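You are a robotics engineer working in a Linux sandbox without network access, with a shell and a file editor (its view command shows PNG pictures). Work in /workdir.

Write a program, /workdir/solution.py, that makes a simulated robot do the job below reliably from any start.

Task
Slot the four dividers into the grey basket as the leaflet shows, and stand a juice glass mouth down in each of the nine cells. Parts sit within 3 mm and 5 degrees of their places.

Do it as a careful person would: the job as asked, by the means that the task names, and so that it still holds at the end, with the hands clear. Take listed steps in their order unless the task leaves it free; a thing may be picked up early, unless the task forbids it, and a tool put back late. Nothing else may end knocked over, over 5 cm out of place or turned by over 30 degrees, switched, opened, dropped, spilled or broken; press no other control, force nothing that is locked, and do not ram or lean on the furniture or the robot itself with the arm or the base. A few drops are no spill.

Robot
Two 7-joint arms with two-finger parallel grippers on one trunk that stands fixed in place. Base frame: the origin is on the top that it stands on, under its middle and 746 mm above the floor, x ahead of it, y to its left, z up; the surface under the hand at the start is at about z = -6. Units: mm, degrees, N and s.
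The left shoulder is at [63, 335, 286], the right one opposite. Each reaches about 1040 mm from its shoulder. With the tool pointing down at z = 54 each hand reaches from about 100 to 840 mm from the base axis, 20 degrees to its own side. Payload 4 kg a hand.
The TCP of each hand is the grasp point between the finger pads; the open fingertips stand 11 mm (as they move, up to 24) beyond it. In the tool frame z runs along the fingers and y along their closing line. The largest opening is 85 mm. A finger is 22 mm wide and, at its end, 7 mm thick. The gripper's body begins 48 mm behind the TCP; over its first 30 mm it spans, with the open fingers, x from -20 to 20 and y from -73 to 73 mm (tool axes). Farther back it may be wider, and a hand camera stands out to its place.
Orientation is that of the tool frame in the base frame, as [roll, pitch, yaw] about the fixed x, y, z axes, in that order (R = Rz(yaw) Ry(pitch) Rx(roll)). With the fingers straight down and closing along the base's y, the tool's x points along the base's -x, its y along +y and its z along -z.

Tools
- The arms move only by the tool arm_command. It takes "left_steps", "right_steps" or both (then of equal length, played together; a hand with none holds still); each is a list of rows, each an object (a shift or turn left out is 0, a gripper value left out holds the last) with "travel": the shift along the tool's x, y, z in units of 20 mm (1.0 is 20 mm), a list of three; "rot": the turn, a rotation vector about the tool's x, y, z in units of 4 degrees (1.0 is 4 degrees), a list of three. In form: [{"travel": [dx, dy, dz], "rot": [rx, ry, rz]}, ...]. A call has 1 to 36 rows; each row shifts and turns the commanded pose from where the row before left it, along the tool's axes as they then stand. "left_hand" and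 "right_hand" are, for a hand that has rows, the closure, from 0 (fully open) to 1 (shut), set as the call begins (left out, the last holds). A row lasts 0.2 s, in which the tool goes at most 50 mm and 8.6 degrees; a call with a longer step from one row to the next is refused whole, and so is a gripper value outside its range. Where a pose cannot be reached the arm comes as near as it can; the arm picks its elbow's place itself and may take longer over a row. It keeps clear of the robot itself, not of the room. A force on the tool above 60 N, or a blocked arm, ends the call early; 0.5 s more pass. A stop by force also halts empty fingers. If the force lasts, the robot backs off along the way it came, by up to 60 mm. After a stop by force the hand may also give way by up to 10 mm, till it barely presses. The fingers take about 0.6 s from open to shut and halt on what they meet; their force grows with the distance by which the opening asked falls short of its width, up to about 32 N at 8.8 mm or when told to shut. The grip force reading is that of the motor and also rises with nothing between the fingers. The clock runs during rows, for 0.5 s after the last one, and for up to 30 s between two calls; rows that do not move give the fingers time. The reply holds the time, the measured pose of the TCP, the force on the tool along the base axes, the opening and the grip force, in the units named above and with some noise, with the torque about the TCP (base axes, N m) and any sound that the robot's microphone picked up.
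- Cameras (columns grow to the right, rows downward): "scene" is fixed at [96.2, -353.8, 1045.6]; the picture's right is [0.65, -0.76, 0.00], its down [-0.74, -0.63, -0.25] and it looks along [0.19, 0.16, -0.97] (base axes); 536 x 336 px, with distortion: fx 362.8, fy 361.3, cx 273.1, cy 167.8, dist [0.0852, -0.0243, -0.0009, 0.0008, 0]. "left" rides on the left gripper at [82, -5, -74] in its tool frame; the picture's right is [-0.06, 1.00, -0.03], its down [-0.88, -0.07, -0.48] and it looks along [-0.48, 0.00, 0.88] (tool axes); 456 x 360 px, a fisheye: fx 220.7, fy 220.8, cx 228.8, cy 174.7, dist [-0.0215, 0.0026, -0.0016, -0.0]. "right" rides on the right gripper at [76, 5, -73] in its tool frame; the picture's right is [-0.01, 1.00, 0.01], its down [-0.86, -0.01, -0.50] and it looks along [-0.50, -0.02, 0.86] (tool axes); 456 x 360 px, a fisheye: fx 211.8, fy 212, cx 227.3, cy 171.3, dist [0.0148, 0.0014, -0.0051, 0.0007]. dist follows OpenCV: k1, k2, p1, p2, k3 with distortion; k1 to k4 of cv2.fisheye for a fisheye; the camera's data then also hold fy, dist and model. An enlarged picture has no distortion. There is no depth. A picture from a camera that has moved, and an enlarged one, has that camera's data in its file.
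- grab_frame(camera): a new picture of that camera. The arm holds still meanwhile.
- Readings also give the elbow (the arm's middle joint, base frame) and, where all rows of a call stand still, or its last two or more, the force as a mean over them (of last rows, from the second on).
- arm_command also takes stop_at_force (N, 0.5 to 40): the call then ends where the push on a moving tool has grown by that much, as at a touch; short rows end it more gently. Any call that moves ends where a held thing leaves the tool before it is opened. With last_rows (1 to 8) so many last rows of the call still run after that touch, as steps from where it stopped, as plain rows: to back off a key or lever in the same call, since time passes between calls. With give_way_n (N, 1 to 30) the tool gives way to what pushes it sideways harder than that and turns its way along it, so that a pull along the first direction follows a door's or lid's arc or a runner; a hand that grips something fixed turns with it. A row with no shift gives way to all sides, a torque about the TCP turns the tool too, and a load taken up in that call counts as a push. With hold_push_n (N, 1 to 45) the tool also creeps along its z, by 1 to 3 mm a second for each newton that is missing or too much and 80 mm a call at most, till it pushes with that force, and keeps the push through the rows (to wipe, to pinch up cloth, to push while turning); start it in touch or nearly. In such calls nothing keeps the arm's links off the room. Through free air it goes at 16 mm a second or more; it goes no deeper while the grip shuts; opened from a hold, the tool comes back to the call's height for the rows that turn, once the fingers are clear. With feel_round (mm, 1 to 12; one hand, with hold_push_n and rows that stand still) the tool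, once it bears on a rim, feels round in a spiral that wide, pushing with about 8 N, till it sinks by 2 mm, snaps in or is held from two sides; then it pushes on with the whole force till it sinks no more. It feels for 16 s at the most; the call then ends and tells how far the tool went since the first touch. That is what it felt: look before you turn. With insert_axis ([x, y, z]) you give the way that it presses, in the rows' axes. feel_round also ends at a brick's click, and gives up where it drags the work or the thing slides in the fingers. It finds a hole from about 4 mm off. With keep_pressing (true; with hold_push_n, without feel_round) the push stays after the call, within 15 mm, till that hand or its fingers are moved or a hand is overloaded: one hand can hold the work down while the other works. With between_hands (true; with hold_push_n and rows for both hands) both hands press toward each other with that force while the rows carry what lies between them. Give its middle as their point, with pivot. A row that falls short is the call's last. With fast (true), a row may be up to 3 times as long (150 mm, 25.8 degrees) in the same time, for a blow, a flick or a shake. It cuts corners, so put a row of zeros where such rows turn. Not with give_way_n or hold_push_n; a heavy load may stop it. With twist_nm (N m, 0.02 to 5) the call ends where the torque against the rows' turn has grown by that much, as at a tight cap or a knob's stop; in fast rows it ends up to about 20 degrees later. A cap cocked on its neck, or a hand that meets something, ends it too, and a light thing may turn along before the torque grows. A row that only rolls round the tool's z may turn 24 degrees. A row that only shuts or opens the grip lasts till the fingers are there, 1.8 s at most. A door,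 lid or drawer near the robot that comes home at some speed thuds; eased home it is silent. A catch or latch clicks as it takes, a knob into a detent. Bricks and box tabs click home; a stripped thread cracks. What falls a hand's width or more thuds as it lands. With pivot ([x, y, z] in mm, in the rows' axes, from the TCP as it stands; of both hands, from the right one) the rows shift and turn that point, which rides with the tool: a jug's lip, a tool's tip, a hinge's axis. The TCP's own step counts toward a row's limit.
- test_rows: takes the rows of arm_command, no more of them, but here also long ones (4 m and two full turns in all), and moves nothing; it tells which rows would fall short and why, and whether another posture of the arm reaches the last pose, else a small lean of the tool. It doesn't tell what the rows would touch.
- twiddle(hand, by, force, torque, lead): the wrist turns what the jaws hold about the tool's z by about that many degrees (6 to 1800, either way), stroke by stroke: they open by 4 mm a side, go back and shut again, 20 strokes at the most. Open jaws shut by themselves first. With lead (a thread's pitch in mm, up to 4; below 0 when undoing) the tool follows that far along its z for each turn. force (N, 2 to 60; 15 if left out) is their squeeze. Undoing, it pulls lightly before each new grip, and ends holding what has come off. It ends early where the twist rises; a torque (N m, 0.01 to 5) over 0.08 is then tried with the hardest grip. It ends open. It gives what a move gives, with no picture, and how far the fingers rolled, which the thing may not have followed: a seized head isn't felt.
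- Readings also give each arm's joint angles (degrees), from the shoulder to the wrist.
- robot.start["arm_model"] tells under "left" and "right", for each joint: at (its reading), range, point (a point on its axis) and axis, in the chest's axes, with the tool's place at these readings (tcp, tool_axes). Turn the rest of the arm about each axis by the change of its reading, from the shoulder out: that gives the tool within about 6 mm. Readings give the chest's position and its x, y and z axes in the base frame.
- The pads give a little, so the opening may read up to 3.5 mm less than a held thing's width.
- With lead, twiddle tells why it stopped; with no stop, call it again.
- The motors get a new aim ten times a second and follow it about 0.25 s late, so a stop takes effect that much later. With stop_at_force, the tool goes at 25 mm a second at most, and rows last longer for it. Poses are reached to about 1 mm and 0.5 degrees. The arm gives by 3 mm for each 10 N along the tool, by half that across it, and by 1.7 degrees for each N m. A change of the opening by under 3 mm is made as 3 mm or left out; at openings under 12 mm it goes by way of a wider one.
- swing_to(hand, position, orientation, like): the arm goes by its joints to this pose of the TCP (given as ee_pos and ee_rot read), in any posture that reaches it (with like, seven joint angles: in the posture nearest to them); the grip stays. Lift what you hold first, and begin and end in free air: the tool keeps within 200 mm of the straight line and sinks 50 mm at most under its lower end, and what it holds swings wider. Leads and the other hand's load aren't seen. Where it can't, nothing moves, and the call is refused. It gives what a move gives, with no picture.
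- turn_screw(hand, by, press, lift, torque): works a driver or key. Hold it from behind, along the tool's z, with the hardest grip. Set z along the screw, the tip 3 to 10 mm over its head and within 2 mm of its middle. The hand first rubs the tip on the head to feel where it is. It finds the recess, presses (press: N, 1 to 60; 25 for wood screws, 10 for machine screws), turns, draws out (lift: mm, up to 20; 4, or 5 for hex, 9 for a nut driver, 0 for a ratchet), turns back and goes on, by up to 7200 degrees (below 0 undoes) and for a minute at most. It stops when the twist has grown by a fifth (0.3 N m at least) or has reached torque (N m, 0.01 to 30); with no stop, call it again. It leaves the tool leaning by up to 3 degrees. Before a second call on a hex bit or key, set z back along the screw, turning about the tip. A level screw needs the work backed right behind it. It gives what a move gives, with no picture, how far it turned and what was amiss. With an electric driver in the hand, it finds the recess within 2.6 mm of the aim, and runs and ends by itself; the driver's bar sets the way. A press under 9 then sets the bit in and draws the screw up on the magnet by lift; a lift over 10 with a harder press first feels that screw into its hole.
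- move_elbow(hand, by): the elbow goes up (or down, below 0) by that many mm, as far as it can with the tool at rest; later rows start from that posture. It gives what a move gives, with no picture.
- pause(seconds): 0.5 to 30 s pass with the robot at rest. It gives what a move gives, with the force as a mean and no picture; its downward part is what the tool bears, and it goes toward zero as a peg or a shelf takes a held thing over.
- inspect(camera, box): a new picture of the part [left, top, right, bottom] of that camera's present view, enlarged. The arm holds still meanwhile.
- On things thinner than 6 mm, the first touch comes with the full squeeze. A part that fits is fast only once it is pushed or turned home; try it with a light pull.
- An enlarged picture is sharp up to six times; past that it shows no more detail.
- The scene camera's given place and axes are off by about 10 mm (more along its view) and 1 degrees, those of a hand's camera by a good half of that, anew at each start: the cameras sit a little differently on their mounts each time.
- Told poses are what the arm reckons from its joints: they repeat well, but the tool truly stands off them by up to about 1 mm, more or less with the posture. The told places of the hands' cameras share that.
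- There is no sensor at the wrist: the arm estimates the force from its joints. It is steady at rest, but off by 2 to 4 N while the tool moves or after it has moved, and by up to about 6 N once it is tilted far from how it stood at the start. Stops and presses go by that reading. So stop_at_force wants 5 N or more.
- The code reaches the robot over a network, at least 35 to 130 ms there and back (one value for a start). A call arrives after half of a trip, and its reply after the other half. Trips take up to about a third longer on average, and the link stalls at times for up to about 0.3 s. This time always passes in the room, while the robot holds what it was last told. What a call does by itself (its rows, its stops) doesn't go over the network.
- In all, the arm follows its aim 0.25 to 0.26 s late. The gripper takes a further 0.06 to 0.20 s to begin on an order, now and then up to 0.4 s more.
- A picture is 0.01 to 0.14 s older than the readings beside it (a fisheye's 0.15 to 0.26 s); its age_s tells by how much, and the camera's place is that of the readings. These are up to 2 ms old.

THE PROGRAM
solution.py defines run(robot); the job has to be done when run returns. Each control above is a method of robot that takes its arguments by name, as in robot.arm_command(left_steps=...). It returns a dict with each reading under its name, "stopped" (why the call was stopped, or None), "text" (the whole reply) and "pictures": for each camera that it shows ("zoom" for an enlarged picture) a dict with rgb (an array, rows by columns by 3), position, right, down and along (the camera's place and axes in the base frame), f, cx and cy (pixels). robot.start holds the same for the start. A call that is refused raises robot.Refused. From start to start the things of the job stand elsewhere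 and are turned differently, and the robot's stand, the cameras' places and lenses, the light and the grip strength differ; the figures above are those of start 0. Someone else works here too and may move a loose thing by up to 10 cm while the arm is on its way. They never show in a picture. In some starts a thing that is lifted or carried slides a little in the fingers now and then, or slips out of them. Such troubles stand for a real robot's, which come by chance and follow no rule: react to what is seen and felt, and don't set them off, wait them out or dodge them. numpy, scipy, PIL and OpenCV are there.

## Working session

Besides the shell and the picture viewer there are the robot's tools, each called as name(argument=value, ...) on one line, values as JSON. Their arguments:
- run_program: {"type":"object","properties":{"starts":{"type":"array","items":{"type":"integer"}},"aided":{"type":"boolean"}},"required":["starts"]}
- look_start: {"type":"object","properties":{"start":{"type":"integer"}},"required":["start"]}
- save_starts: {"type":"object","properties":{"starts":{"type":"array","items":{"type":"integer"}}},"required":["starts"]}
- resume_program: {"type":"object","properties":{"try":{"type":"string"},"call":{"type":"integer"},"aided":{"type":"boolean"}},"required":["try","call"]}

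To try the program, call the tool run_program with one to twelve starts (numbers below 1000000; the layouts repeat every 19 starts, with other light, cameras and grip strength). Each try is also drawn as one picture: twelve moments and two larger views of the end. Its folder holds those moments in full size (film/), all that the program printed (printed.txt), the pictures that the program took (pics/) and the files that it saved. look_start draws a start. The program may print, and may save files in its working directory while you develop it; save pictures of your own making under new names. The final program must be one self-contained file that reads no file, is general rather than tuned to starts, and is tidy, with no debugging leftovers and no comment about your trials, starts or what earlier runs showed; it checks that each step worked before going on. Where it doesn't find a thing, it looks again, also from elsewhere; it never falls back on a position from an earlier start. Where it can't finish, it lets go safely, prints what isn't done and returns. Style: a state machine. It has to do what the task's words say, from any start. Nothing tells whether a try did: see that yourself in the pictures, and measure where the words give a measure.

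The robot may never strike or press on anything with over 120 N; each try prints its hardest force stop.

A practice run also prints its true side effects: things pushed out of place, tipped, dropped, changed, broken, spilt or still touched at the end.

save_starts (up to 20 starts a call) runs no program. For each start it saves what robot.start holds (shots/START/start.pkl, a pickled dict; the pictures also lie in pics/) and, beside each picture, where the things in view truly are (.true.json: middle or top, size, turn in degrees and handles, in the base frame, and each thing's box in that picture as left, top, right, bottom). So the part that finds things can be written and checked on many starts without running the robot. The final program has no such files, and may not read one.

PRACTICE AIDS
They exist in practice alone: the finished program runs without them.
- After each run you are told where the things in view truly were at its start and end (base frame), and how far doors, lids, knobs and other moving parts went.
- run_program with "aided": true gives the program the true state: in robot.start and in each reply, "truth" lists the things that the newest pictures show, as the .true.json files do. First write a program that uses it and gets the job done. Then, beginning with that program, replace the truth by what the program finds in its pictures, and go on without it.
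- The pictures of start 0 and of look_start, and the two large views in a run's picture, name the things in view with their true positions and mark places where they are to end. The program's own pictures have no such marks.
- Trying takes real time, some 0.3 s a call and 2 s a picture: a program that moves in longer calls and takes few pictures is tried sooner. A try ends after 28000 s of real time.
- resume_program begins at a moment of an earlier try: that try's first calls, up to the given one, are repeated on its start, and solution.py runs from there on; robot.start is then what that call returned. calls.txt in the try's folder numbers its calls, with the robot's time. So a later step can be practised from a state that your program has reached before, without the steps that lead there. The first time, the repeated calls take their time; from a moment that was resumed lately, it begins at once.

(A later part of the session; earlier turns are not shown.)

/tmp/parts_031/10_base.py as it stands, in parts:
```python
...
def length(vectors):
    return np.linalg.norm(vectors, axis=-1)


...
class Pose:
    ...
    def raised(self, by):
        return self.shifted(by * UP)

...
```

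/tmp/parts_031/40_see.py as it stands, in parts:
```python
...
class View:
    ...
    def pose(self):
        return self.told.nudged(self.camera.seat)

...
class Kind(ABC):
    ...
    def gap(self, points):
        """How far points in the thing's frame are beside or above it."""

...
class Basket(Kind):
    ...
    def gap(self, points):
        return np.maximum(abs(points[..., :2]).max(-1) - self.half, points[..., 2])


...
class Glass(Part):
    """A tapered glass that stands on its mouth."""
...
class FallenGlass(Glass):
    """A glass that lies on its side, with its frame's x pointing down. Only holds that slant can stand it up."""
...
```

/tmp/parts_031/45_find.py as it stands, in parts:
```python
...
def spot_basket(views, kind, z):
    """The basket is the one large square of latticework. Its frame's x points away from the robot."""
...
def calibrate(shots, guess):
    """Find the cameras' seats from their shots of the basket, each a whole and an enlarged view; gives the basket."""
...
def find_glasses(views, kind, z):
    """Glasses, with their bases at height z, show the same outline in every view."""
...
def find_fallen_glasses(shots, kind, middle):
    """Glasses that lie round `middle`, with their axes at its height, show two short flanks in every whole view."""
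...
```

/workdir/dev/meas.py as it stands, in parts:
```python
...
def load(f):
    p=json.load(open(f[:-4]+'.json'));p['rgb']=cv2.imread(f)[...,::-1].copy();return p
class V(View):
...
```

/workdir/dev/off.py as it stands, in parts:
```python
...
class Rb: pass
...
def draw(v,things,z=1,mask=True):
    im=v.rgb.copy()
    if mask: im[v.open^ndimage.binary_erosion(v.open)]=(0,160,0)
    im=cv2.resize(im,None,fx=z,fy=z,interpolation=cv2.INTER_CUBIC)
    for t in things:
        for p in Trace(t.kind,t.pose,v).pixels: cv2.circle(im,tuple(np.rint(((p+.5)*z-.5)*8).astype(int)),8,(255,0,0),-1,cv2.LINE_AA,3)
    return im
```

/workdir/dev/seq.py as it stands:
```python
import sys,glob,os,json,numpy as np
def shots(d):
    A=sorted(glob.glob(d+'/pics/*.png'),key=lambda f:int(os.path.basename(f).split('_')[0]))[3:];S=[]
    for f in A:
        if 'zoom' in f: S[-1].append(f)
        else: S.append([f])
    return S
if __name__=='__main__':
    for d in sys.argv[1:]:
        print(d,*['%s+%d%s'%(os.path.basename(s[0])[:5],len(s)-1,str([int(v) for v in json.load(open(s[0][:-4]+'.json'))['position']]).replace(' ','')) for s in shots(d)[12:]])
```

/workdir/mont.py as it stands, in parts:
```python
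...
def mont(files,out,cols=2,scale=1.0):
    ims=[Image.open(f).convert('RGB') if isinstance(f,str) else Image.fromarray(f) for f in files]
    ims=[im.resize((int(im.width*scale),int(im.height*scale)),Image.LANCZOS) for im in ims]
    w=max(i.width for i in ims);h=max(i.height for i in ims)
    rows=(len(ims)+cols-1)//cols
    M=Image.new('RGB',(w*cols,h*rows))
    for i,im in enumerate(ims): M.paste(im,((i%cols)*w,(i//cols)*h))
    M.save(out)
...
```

View /tmp/a.png

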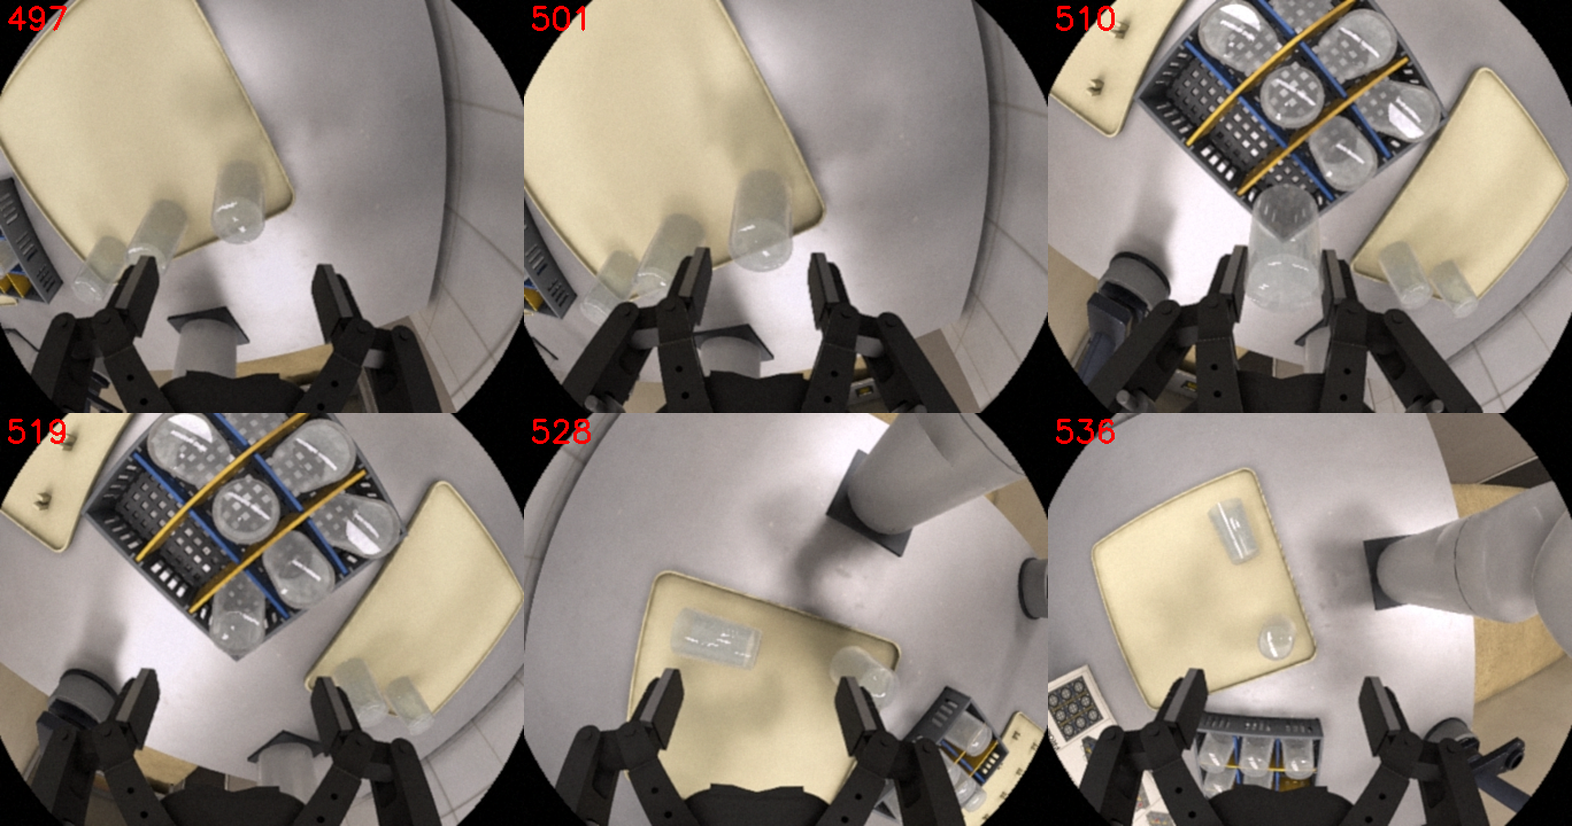

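View /tmp/b.png

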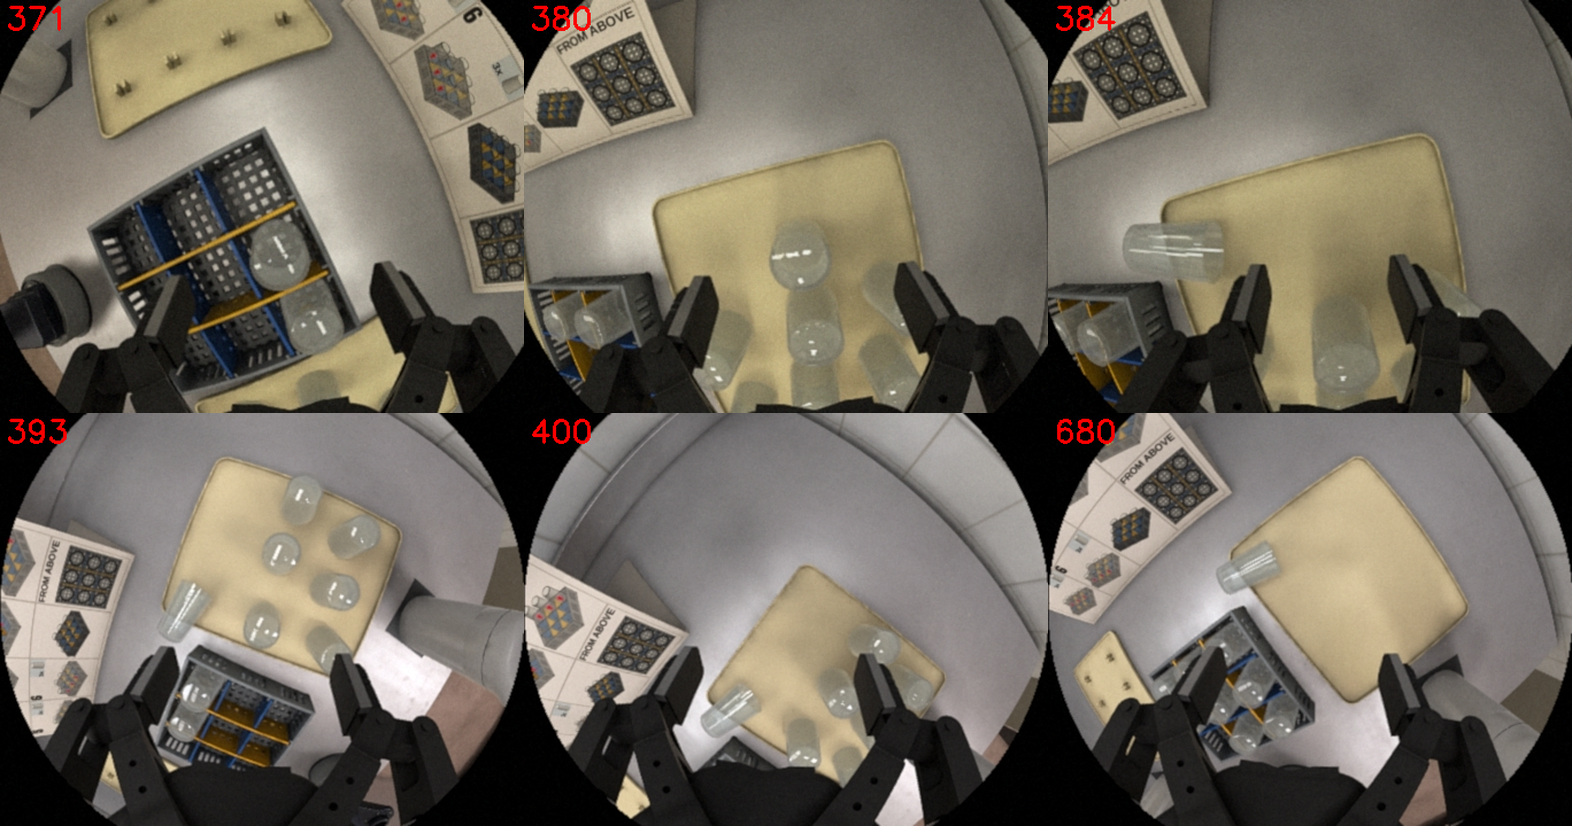

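```bash
cd /workdir && cat > dev/fp.py <<'EOF'
# how far from the searched place do true and false finds of standing glasses lie?
from meas import *
from seq import shots as allshots
def one(d):
    C={}
    for k in('left','right'):
        cam=C[k]=Rb();cam.seat=np.zeros(6);cam.casts={};cam.arm=Rb();cam.arm.pose=None
    def shot(s):
        o=[]
        for g in s: p=load(g);v=V(C[s[0].split('_')[-1][:-4]],p);v.rgb=p['rgb'];o.append(v)
        return o
    S=allshots(d);cal=[shot(s) for s in itertools.takewhile(lambda s:len(s)<3,S) if len(s)==2][-10:]
    b=calibrate(cal,spot_basket([s[0] for s in cal[:2]],Basket(1.0),27).raised(27));K=Glass(b.kind.scale);bench=b.pose.p[2]-b.kind.height
    Q=[s for s in S if len(s)==5];ims=[]
    for s,t in zip(Q[::2],Q[1::2]):
        if len(sys.argv)>2 and os.path.basename(s[0])[:3] not in sys.argv[2:]: continue
        sh=[shot(s),shot(t)];place=(sh[0][0].pose.p+sh[1][0].pose.p)/2;views=sh[0][1:]+sh[1][1:]
        F=[f for f in find_glasses(views,K,bench+4+K.height) if b.gap(f.pose.p*[1,1,0])>0]
        print(s[0][-13:],place[:2],*['%s d%.0f f%.2f s%.1f;'%(f.pose.p[:2].round(),length((f.pose.p-place)[:2]),f.fit,f.shown) for f in F])
        G=find_fallen_glasses(sh,FallenGlass(b.kind.scale),[*place[:2],bench+4+K.half]);print('   fallen',[(g.pose.p.round(),round(g.fit,2)) for g in G])
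        ims+=[draw(x[0],F+G,1.5,False) for x in sh]
    mont(ims,'/tmp/a.png',2)
one(sys.argv[1])
EOF
python3 dev/fp.py runs/031_start82 536 581; grep -h LOOSE runs/01[89]*/trace.txt runs/024*/trace.txt | grep -oE "j \[[^]]*\] f0\.[0-2][0-9]" | sort | uniq | head -40
```

```text
536_right.png [ 274.2 -383.8] [ 254. -286.] d100 f0.27 s3.1;
   fallen [(array([ 274., -386.,   22.]), np.float64(0.44))]
581_right.png [ 371.3 -355. ] [ 633. -267.] d276 f0.24 s1.4;
   fallen [(array([ 277., -388.,   18.]), np.float64(0.68))]
j [ 472 -218   77] f0.29
j [ 628 -296   72] f0.22
j [232 316  82] f0.27
j [401 163  72] f0.29
j [478 163  75] f0.28
```

View /tmp/a.png

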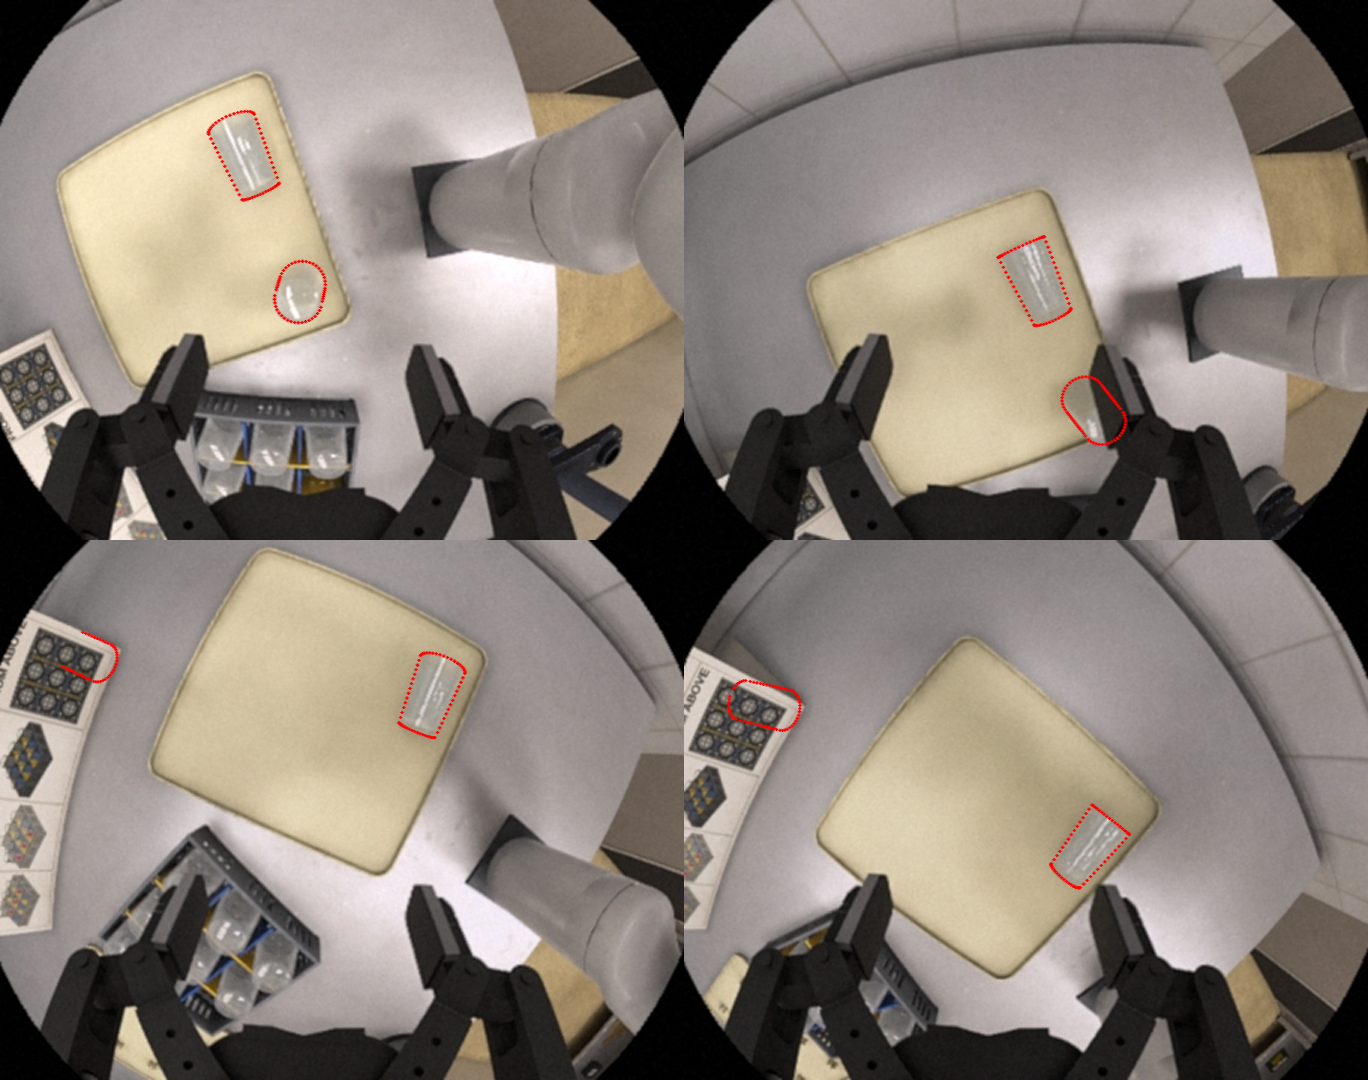

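run_program(starts=[93,94,95,96,97,98,99,100,101,102,103,104], aided=false)

```text
start 93: the program ran to its end; ended at 1024 s after 583 calls; force stops 0; side effects: none; picture: runs/032_start93/film.png
truly, at the start (base frame, mm): glass basket middle [334.0, -70.0, 24.0], turned -100.0 degrees; long divider middle [406.0, -380.0, 25.0], turned 61.0 degrees; long divider middle [334.0, -387.0, 25.0], turned 92.0 degrees; cross divider middle [251.0, -370.0, 25.0], turned 101.0 degrees; cross divider middle [161.0, -372.0, 25.0], turned -99.0 degrees; juice glass middle [428.0, 274.0, 42.0], turned 2.0 degrees; juice glass middle [411.0, 209.0, 42.0], turned 89.0 degrees; juice glass middle [423.0, 114.0, 42.0], turned 153.0 degrees; juice glass middle [336.0, 300.0, 42.0], turned -160.0 degrees; juice glass middle [340.0, 198.0, 42.0], turned -115.0 degrees; juice glass middle [327.0, 129.0, 42.0], turned -43.0 degrees; juice glass middle [233.0, 316.0, 42.0], turned 30.0 degrees; juice glass middle [232.0, 219.0, 42.0], turned 87.0 degrees; juice glass middle [248.0, 102.0, 42.0], turned -56.0 degrees; draining tray middle [329.0, 203.0, 2.0], turned -93.0 degrees; glass basket leaflet middle [615.0, -50.0, 122.0], turned -98.0 degrees
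truly, at the end (base frame, mm): 
Done: all dividers and glasses are in their places.

start 94: the program ran to its end; ended at 1598 s after 955 calls; force stops 0; side effects: none; picture: runs/032_start94/film.png
truly, at the start (base frame, mm): glass basket middle [348.0, -63.0, 29.0], turned -91.0 degrees; long divider middle [431.0, 224.0, 30.0], turned -96.0 degrees; long divider middle [356.0, 232.0, 30.0], turned 84.0 degrees; cross divider middle [281.0, 239.0, 30.0], turned -96.0 degrees; cross divider middle [507.0, 217.0, 30.0], turned 84.0 degrees; juice glass middle [439.0, -236.0, 47.0], turned 162.0 degrees; juice glass middle [457.0, -332.0, 47.0], turned -69.0 degrees; juice glass middle [458.0, -434.0, 47.0], turned 173.0 degrees; juice glass middle [326.0, -252.0, 47.0], turned -42.0 degrees; juice glass middle [331.0, -338.0, 47.0], turned 163.0 degrees; juice glass middle [338.0, -431.0, 47.0], turned -162.0 degrees; juice glass middle [231.0, -277.0, 47.0], turned -113.0 degrees; juice glass middle [251.0, -365.0, 47.0], turned 115.0 degrees; juice glass middle [253.0, -438.0, 47.0], turned 2.0 degrees; draining tray middle [350.0, -343.0, 6.0], turned -83.0 degrees; glass basket leaflet middle [687.0, -41.0, 127.0], turned -98.0 degrees
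truly, at the end (base frame, mm): 
insert: the far right glass does not go in
Done: all dividers and glasses are in their places.

start 95: the program ran to its end; ended at 957 s after 547 calls; force stops 0; side effects: none; picture: runs/032_start95/film.png
truly, at the start (base frame, mm): glass basket middle [272.0, -268.0, 20.0], turned -99.0 degrees; long divider middle [219.0, -513.0, 21.0], turned 101.0 degrees; long divider middle [287.0, -518.0, 21.0], turned 103.0 degrees; cross divider middle [355.0, -523.0, 21.0], turned 85.0 degrees; cross divider middle [423.0, -529.0, 21.0], turned 86.0 degrees; juice glass middle [477.0, 162.0, 37.0], turned -80.0 degrees; juice glass middle [449.0, 71.0, 37.0], turned -132.0 degrees; juice glass middle [474.0, 8.0, 37.0], turned 46.0 degrees; juice glass middle [403.0, 152.0, 37.0], turned 144.0 degrees; juice glass middle [382.0, 74.0, 37.0], turned 167.0 degrees; juice glass middle [399.0, -4.0, 37.0], turned -142.0 degrees; juice glass middle [322.0, 140.0, 37.0], turned -59.0 degrees; juice glass middle [292.0, 77.0, 37.0], turned -32.0 degrees; juice glass middle [312.0, 0.0, 37.0], turned -147.0 degrees; draining tray middle [388.0, 68.0, 0.0], turned -89.0 degrees; divider tray middle [321.0, -521.0, 3.0], turned -94.0 degrees
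truly, at the end (base frame, mm): 
confirm: the juice glass is not where it was
Done: all dividers and glasses are in their places.

start 96: the program ran to its end; ended at 1009 s after 565 calls; force stops 0; side effects: none; picture: runs/032_start96/film.png
truly, at the start (base frame, mm): glass basket middle [374.0, 24.0, 24.0], turned -84.0 degrees; long divider middle [228.0, 317.0, 25.0], turned 81.0 degrees; long divider middle [316.0, 317.0, 25.0], turned 103.0 degrees; cross divider middle [369.0, 326.0, 25.0], turned 99.0 degrees; cross divider middle [438.0, 338.0, 25.0], turned 99.0 degrees; juice glass middle [472.0, -190.0, 41.0], turned -81.0 degrees; juice glass middle [507.0, -265.0, 41.0], turned 40.0 degrees; juice glass middle [505.0, -346.0, 41.0], turned -7.0 degrees; juice glass middle [397.0, -176.0, 41.0], turned 68.0 degrees; juice glass middle [395.0, -240.0, 41.0], turned -119.0 degrees; juice glass middle [383.0, -351.0, 41.0], turned 6.0 degrees; juice glass middle [327.0, -170.0, 41.0], turned 97.0 degrees; juice glass middle [325.0, -261.0, 41.0], turned -120.0 degrees; juice glass middle [313.0, -346.0, 41.0], turned 163.0 degrees; glass basket leaflet middle [629.0, 100.0, 125.0], turned -83.0 degrees; draining tray middle [399.0, -257.0, 3.0], turned -94.0 degrees
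truly, at the end (base frame, mm): 
Done: all dividers and glasses are in their places.

start 97: the program ran to its end; ended at 907 s after 555 calls; force stops 0; side effects: none; picture: runs/032_start97/film.png
truly, at the start (base frame, mm): glass basket middle [282.0, -260.0, 17.0], turned -101.0 degrees; long divider middle [386.0, -542.0, 18.0], turned -99.0 degrees; long divider middle [299.0, -533.0, 18.0], turned -94.0 degrees; cross divider middle [234.0, -518.0, 18.0], turned -97.0 degrees; cross divider middle [160.0, -507.0, 18.0], turned -97.0 degrees; juice glass middle [289.0, 11.0, 35.0], turned 102.0 degrees; juice glass middle [305.0, 80.0, 35.0], turned -136.0 degrees; juice glass middle [304.0, 185.0, 35.0], turned -49.0 degrees; juice glass middle [378.0, -5.0, 35.0], turned -43.0 degrees; juice glass middle [387.0, 93.0, 35.0], turned -34.0 degrees; juice glass middle [401.0, 162.0, 35.0], turned 153.0 degrees; juice glass middle [455.0, -2.0, 35.0], turned 19.0 degrees; juice glass middle [446.0, 59.0, 35.0], turned -162.0 degrees; juice glass middle [469.0, 133.0, 35.0], turned 32.0 degrees; draining tray middle [380.0, 80.0, -3.0], turned 81.0 degrees; divider tray middle [283.0, -525.0, 1.0], turned 81.0 degrees
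truly, at the end (base frame, mm): 
carry: the juice glass slides in the fingers
Done: all dividers and glasses are in their places.

start 98: the program ran to its end; ended at 997 s after 576 calls; force stops 0; side effects: none; picture: runs/032_start98/film.png
truly, at the start (base frame, mm): glass basket middle [354.0, -45.0, 18.0], turned -94.0 degrees; long divider middle [276.0, 223.0, 19.0], turned 88.0 degrees; long divider middle [357.0, 206.0, 19.0], turned 92.0 degrees; cross divider middle [408.0, 219.0, 19.0], turned 88.0 degrees; cross divider middle [474.0, 217.0, 19.0], turned 88.0 degrees; juice glass middle [453.0, -284.0, 35.0], turned -109.0 degrees; juice glass middle [479.0, -372.0, 35.0], turned -131.0 degrees; juice glass middle [490.0, -454.0, 35.0], turned -42.0 degrees; juice glass middle [388.0, -269.0, 35.0], turned -71.0 degrees; juice glass middle [396.0, -353.0, 35.0], turned 91.0 degrees; juice glass middle [425.0, -429.0, 35.0], turned 80.0 degrees; juice glass middle [275.0, -274.0, 35.0], turned -4.0 degrees; juice glass middle [294.0, -352.0, 35.0], turned 44.0 degrees; juice glass middle [298.0, -476.0, 35.0], turned 134.0 degrees; draining tray middle [395.0, -364.0, -1.0], turned -83.0 degrees; divider tray middle [375.0, 220.0, 2.0], turned -92.0 degrees
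truly, at the end (base frame, mm): 
Done: all dividers and glasses are in their places.

start 99: the program ran to its end; ended at 1015 s after 580 calls; force stops 0; side effects: none; picture: runs/032_start99/film.png
truly, at the start (base frame, mm): glass basket middle [315.0, -12.0, 20.0], turned -93.0 degrees; long divider middle [479.0, 280.0, 21.0], turned -88.0 degrees; long divider middle [395.0, 275.0, 21.0], turned -85.0 degrees; cross divider middle [337.0, 274.0, 21.0], turned -88.0 degrees; cross divider middle [265.0, 271.0, 21.0], turned -88.0 degrees; juice glass middle [472.0, -218.0, 38.0], turned -63.0 degrees; juice glass middle [516.0, -271.0, 38.0], turned 106.0 degrees; juice glass middle [513.0, -348.0, 38.0], turned 20.0 degrees; juice glass middle [365.0, -229.0, 38.0], turned 169.0 degrees; juice glass middle [383.0, -315.0, 38.0], turned -11.0 degrees; juice glass middle [398.0, -404.0, 38.0], turned -63.0 degrees; juice glass middle [292.0, -245.0, 38.0], turned -170.0 degrees; juice glass middle [276.0, -322.0, 38.0], turned 165.0 degrees; juice glass middle [333.0, -397.0, 38.0], turned 176.0 degrees; glass basket leaflet middle [667.0, -24.0, 123.0], turned -88.0 degrees; draining tray middle [393.0, -300.0, -1.0], turned -81.0 degrees
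truly, at the end (base frame, mm): 
grasp: the juice glass is not under the fingers
Done: all dividers and glasses are in their places.

start 100: the program ran to its end; ended at 1096 s after 587 calls; force stops 0; side effects: none; picture: runs/032_start100/film.png
truly, at the start (base frame, mm): glass basket middle [264.0, -64.0, 26.0], turned -97.0 degrees; long divider middle [228.0, 252.0, 27.0], turned -70.0 degrees; long divider middle [295.0, 255.0, 27.0], turned 87.0 degrees; cross divider middle [367.0, 251.0, 27.0], turned 87.0 degrees; cross divider middle [440.0, 247.0, 27.0], turned 87.0 degrees; juice glass middle [405.0, -269.0, 44.0], turned 121.0 degrees; juice glass middle [394.0, -344.0, 44.0], turned 144.0 degrees; juice glass middle [362.0, -407.0, 44.0], turned 65.0 degrees; juice glass middle [315.0, -232.0, 44.0], turned -9.0 degrees; juice glass middle [291.0, -299.0, 44.0], turned 38.0 degrees; juice glass middle [263.0, -390.0, 44.0], turned 140.0 degrees; juice glass middle [231.0, -224.0, 44.0], turned 92.0 degrees; juice glass middle [181.0, -298.0, 44.0], turned -176.0 degrees; juice glass middle [171.0, -390.0, 44.0], turned 39.0 degrees; glass basket leaflet middle [629.0, -117.0, 124.0], turned -104.0 degrees; draining tray middle [286.0, -326.0, 4.0], turned -100.0 degrees
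truly, at the end (base frame, mm): 
carry: stopped in row 4 (right hand): the held thing left the tool; the commanded pose is now the measured one
Done: all dividers and glasses are in their places.

start 101: the program ran to its end; ended at 1087 s after 640 calls; force stops 0; side effects: none; picture: runs/032_start101/film.png
truly, at the start (base frame, mm): glass basket middle [341.0, -65.0, 18.0], turned -105.0 degrees; long divider middle [382.0, 189.0, 19.0], turned -101.0 degrees; long divider middle [463.0, 187.0, 19.0], turned 91.0 degrees; cross divider middle [316.0, 192.0, 19.0], turned -92.0 degrees; cross divider middle [250.0, 195.0, 19.0], turned 88.0 degrees; juice glass middle [434.0, -277.0, 35.0], turned -33.0 degrees; juice glass middle [455.0, -334.0, 35.0], turned -138.0 degrees; juice glass middle [467.0, -443.0, 35.0], turned -36.0 degrees; juice glass middle [336.0, -267.0, 35.0], turned 7.0 degrees; juice glass middle [363.0, -342.0, 35.0], turned -115.0 degrees; juice glass middle [386.0, -424.0, 35.0], turned -15.0 degrees; juice glass middle [256.0, -283.0, 35.0], turned -113.0 degrees; juice glass middle [274.0, -380.0, 35.0], turned 148.0 degrees; juice glass middle [287.0, -470.0, 35.0], turned -48.0 degrees; divider tray middle [349.0, 191.0, 2.0], turned -92.0 degrees; draining tray middle [371.0, -357.0, -1.0], turned -82.0 degrees
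truly, at the end (base frame, mm): 
confirm: the juice glass is not where it was
Done: all dividers and glasses are in their places.

start 102: the program ran to its end; ended at 979 s after 565 calls; force stops 0; side effects: none; picture: runs/032_start102/film.png
truly, at the start (base frame, mm): glass basket middle [312.0, -30.0, 22.0], turned -61.0 degrees; long divider middle [216.0, 223.0, 23.0], turned 104.0 degrees; long divider middle [285.0, 240.0, 23.0], turned 104.0 degrees; cross divider middle [368.0, 262.0, 23.0], turned 126.0 degrees; cross divider middle [422.0, 274.0, 23.0], turned 104.0 degrees; juice glass middle [428.0, -220.0, 39.0], turned -5.0 degrees; juice glass middle [443.0, -300.0, 39.0], turned 73.0 degrees; juice glass middle [443.0, -383.0, 39.0], turned 34.0 degrees; juice glass middle [314.0, -257.0, 39.0], turned -23.0 degrees; juice glass middle [314.0, -340.0, 39.0], turned 7.0 degrees; juice glass middle [337.0, -418.0, 39.0], turned 133.0 degrees; juice glass middle [237.0, -265.0, 39.0], turned -179.0 degrees; juice glass middle [223.0, -327.0, 39.0], turned 81.0 degrees; juice glass middle [227.0, -417.0, 39.0], turned 39.0 degrees; glass basket leaflet middle [624.0, -1.0, 128.0], turned -86.0 degrees; divider tray middle [319.0, 249.0, 5.0], turned -76.0 degrees
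truly, at the end (base frame, mm): 
Done: all dividers and glasses are in their places.

start 103: the program ran to its end; ended at 1107 s after 601 calls; force stops 0; side effects: none; picture: runs/032_start103/film.png
truly, at the start (base frame, mm): glass basket middle [328.0, -62.0, 24.0], turned -97.0 degrees; long divider middle [230.0, 305.0, 25.0], turned 73.0 degrees; long divider middle [294.0, 281.0, 25.0], turned 77.0 degrees; cross divider middle [370.0, 262.0, 25.0], turned 73.0 degrees; cross divider middle [452.0, 232.0, 25.0], turned 72.0 degrees; juice glass middle [376.0, -261.0, 42.0], turned -177.0 degrees; juice glass middle [388.0, -340.0, 42.0], turned -124.0 degrees; juice glass middle [381.0, -413.0, 42.0], turned 160.0 degrees; juice glass middle [295.0, -261.0, 42.0], turned 10.0 degrees; juice glass middle [280.0, -351.0, 42.0], turned -136.0 degrees; juice glass middle [271.0, -417.0, 42.0], turned -5.0 degrees; juice glass middle [217.0, -260.0, 42.0], turned -64.0 degrees; juice glass middle [181.0, -329.0, 42.0], turned 138.0 degrees; juice glass middle [198.0, -436.0, 42.0], turned 138.0 degrees; glass basket leaflet middle [611.0, -47.0, 119.0], turned -97.0 degrees; draining tray middle [296.0, -341.0, 2.0], turned -89.0 degrees
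truly, at the end (base frame, mm): 
Done: all dividers and glasses are in their places.

start 104: the program ran to its end; ended at 1003 s after 587 calls; force stops 0; side effects: none; picture: runs/032_start104/film.png
truly, at the start (base frame, mm): glass basket middle [324.0, -47.0, 25.0], turned -96.0 degrees; long divider middle [177.0, 232.0, 26.0], turned 90.0 degrees; long divider middle [265.0, 210.0, 26.0], turned 91.0 degrees; cross divider middle [322.0, 232.0, 26.0], turned 90.0 degrees; cross divider middle [406.0, 241.0, 26.0], turned 89.0 degrees; juice glass middle [390.0, -242.0, 42.0], turned 106.0 degrees; juice glass middle [396.0, -319.0, 42.0], turned 142.0 degrees; juice glass middle [365.0, -400.0, 42.0], turned -24.0 degrees; juice glass middle [278.0, -236.0, 42.0], turned -41.0 degrees; juice glass middle [294.0, -299.0, 42.0], turned -130.0 degrees; juice glass middle [281.0, -407.0, 42.0], turned 38.0 degrees; juice glass middle [213.0, -238.0, 42.0], turned -7.0 degrees; juice glass middle [177.0, -310.0, 42.0], turned 95.0 degrees; juice glass middle [190.0, -421.0, 42.0], turned 77.0 degrees; glass basket leaflet middle [610.0, -79.0, 119.0], turned -92.0 degrees; draining tray middle [291.0, -322.0, 3.0], turned -89.0 degrees
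truly, at the end (base frame, mm): 
grasp: the juice glass is not under the fingers
Done: all dividers and glasses are in their places.
```

```bash
cd /workdir && cmp solution.py /tmp/solution_031.py && echo same && ls runs | grep '^032' && python3 dev/meas.py '032*' | sort
```

```text
same
032_start100
032_start101
032_start102
032_start103
032_start104
032_start93
032_start94
032_start95
032_start96
032_start97
032_start98
032_start99
032_start100 OK   fit 0.78 moved 0.6 | 0.3/z+2/0.0° 0.3/z+2/0.1° 1.6/z-1/0.0° 0.2/z-1/0.1° 0.4 0.7 0.5 0.3 0.2 0.3 0.9 0.5 0.2
032_start101 OK   fit 0.68 moved 0.3 | 0.2/z+1/0.0° 0.3/z+1/0.0° 0.1/z-0/0.0° 0.6/z-1/0.1° 0.2 0.7 0.3 0.4 0.9 0.5 0.2 0.5 0.6
032_start102 OK   fit 0.84 moved 0.4 | 0.2/z+1/0.0° 0.1/z+1/0.0° 0.4/z-1/0.0° 0.3/z-1/0.0° 0.2 0.5 0.4 0.7 0.6 0.9 0.3 0.5 0.4
032_start103 OK   fit 0.91 moved 1.0 | 0.2/z+1/0.0° 0.2/z+1/0.0° 0.6/z-1/0.1° 0.8/z-1/0.1° 0.5 0.4 0.7 1.0 0.9 0.1 1.2 0.4 0.7
032_start104 OK   fit 0.76 moved 1.4 | 0.4/z+1/0.2° 0.1/z+1/0.1° 0.9/z-1/0.0° 0.7/z-1/0.1° 0.5 0.4 0.5 0.3 1.1 1.0 0.3 1.0 0.5
032_start93 OK   fit 0.84 moved 0.8 | 0.2/z+1/0.0° 0.1/z+1/0.1° 1.3/z-1/0.0° 0.7/z+1/0.4° 0.8 0.7 0.8 0.6 0.7 1.1 0.6 0.1 0.5
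032_start94 LOOK fit 0.71 moved 0.6 | 5.0/z-2/0.8°(fit 0.02) 6.0/z+1/0.3°(fit 0.05) 6.3/z+0/0.6°(fit 0.01) 5.0/z-0/0.2°(fit 0.01) 0.5 0.6 1.0 1.0 1.2 0.7 0.7 0.4 1.2
032_start95 OK   fit 0.80 moved 0.4 | 0.0/z+2/0.1° 0.3/z+2/0.0° 0.5/z-1/0.1° 0.9/z-1/0.3° 0.6 0.6 0.3 0.5 0.5 0.4 0.3 0.6 0.9
032_start96 OK   fit 0.87 moved 0.6 | 0.2/z+2/0.1° 0.2/z+1/0.1° 0.8/z+1/0.1° 0.5/z-1/0.0° 0.5 0.4 0.1 0.3 0.7 0.6 0.4 0.5 0.8
032_start97 OK   fit 0.83 moved 0.6 | 0.1/z+2/0.1° 0.1/z+2/0.0° 0.3/z-1/0.0° 0.5/z-1/0.1° 0.6 0.5 0.5 0.3 0.6 0.5 0.5 0.5 0.5
032_start98 OK   fit 0.91 moved 0.4 | 0.1/z+1/0.0° 0.3/z+1/0.1° 0.4/z-1/0.1° 0.8/z+1/0.1° 0.3 0.3 0.3 0.4 0.4 0.5 0.5 1.0 0.6
032_start99 OK   fit 0.89 moved 0.8 | 0.3/z+2/0.0° 0.2/z+1/0.0° 0.3/z+0/0.0° 0.5/z-0/0.0° 0.7 0.7 0.4 0.4 0.4 0.5 0.3 0.1 0.5
```

```bash
cd /workdir && cat runs/032_start94/printed.txt | tail -40; python3 dev/seq.py runs/032_start94 | tail -150
```

```text
insert: the far right glass does not go in
Done: all dividers and glasses are in their places.
runs/032_start94 507_l+4[443,285,318] 514_l+4[349,196,318] 525_l+2[431,263,241] 530_l+0[432,262,191] 539_l+2[381,-26,242] 550_l+3[381,-25,244] 560_l+2[354,252,265] 565_l+0[355,253,196] 573_l+2[312,-40,247] 584_l+3[311,-41,278] 590_l+1[314,-7,293] 594_l+1[375,-121,293] 602_l+2[509,276,210] 607_l+0[509,276,177] 616_l+2[404,-95,231] 630_l+3[405,-94,211] 639_l+2[281,276,241] 644_l+0[282,276,188] 652_l+2[386,-25,242] 666_l+3[386,-25,242] 673_l+1[378,-4,293] 677_l+1[311,-113,294] 683_l+1[468,-452,252] 687_l+0[468,-452,220] 695_l+2[436,-129,273] 712_r+4[405,-399,318] 720_r+4[512,-469,318] 728_r+1[407,-31,293] 733_r+1[292,-94,293] 741_r+1[426,-449,248] 745_r+0[426,-449,215] 753_r+2[394,-171,268] 762_r+2[394,-172,249] 769_r+1[424,-361,248] 773_r+0[424,-361,215] 781_r+2[397,-104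,268] 791_r+2[398,-103,249] 798_r+1[427,-259,253] 802_r+0[427,-259,221] 810_r+2[415,-21,273] 819_r+2[416,-21,255] 826_r+1[314,-439,256] 830_r+0[314,-439,221] 839_r+2[326,-146,274] 848_r+2[327,-146,255] 861_r+1[289,-352,248] 865_r+0[290,-353,215] 874_r+2[376,-96,268] 884_r+2[376,-94,249] 891_r+1[340,-292,247] 895_r+0[340,-292,214] 903_r+2[378,-26,268] 912_r+2[378,-26,249] 920_r+1[210,-436,250] 924_r+0[209,-437,215] 933_r+2[306,-162,267] 943_r+2[305,-162,248] 950_r+1[210,-378,247] 954_r+0[210,-379,215] 963_r+2[307,-93,268] 972_r+2[308,-93,252] 979_r+1[197,-304,247] 983_r+0[198,-305,215] 992_r+2[309,-24,269] 1001_+2[309,-24,249] 1006_+1[302,-17,292] 1010_+1[391,-111,293]
```

```bash
cd /workdir && ls runs/032_start94 | head -30; ls runs/032_start94/film; ls runs/032_start94/pics | wc -l; ls runs/032_start94/pics | head -5; ls runs/032_start94/pics | tail; cat dev/meas.py; cat dev/seq.py
```

```text
calls.txt
film
film.png
pics
printed.txt
solution.py
00_0s.png
01_60s.png
02_99s.png
03_172s.png
04_248s.png
05_363s.png
06_518s.png
07_725s.png
08_977s.png
09_1204s.png
10_1407s.png
11_1598s.png
396
000_left.json
000_left.png
000_right.json
000_right.png
000_scene.json
980_zoom.json
980_zoom.png
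983_right.json
983_right.png
992_right.json
992_right.png
993_zoom.json
993_zoom.png
994_zoom.json
994_zoom.png
# end state of a try from the last inspection's pictures alone
from off import *
import json
def load(f):
    p=json.load(open(f[:-4]+'.json'));p['rgb']=cv2.imread(f)[...,::-1].copy();return p
class V(View):
    def unhidden(s,arm,size):
        flat=(np.indices(size).T-s.centre)/s.focal
        return length(flat)<(1.0 if s.fisheye else 1.7)
def one(d):
    Z=sorted(glob.glob(d+'/pics/*_zoom.png'),key=lambda f:int(os.path.basename(f).split('_')[0]))
    A=sorted(glob.glob(d+'/pics/*.png'),key=lambda f:int(os.path.basename(f).split('_')[0]));C={}
    for k in('left','right'):
        cam=C[k]=Rb();cam.seat=np.zeros(6);cam.casts={};cam.arm=Rb();cam.arm.pose=None
    def shot(z):
        f=A[A.index(z)-1];o=[]
        for g in (f,z): p=load(g);v=V(C[f.split('_')[-1][:-4]],p);v.rgb=p['rgb'];o.append(v)
        return o
    shots=[shot(z) for z in itertools.takewhile(lambda z:'zoom' not in A[A.index(z)+1],Z)][-10:]
    g=spot_basket([s[0] for s in shots[:2]],Basket(1.0),27).raised(27);b=calibrate(shots,g);K=b.kind
    views=[shot(z)[1] for z in Z[-2:]];B=level([0,0,0]);fits=[b.fit]
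    for v in views:
        t=max((match(K,b.pose,[v],sp) for sp in((2,2,1.5,0,0,.4),(7,7,1.5,0,0,3))),key=lambda t:t.fit)
        fits.append(t.fit);v.told=t.pose.inverse()@v.told
    moved=length(t.pose.p-b.pose.p)
    out=[];T=[Thing(K,B)];worst=0
    for sl in leaflet(K.scale):
        t=match(sl.kind,sl.pose,views,sl.kind.seated_span);m=sl.pose.inverse()@t.pose.p;T.append(t)
        e=length(m[:2]);worst=max(worst,e if t.fit>.3 else 99)
        out.append('%.1f'%e+('/z%+.0f/%.1f°'%(m[2],sl.pose.angle_to(t.pose)) if isinstance(sl.kind,Divider) else '')+('' if t.fit>.45 else '(fit %.2f)'%t.fit))
    print(d.split('/')[-1],'OK  ' if worst<3 else 'LOOK','fit %.2f moved %.1f |'%(min(fits),moved),*out,flush=True)
    im=cv2.resize(views[-1].rgb,(440,420));cv2.putText(im,d.split('start')[-1],(5,25),0,.9,(255,0,0),2);return im
if __name__=='__main__':
    from multiprocessing import Pool;mont(Pool(2).map(one,[d for p in sys.argv[1:] for d in sorted(glob.glob('runs/'+p))],1),'/tmp/ends.png',4)
import sys,glob,os,json,numpy as np
def shots(d):
    A=sorted(glob.glob(d+'/pics/*.png'),key=lambda f:int(os.path.basename(f).split('_')[0]))[3:];S=[]
    for f in A:
        if 'zoom' in f: S[-1].append(f)
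        else: S.append([f])
    return S
if __name__=='__main__':
    for d in sys.argv[1:]:
        print(d,*['%s+%d%s'%(os.path.basename(s[0])[:5],len(s)-1,str([int(v) for v in json.load(open(s[0][:-4]+'.json'))['position']]).replace(' ','')) for s in shots(d)[12:]])
```

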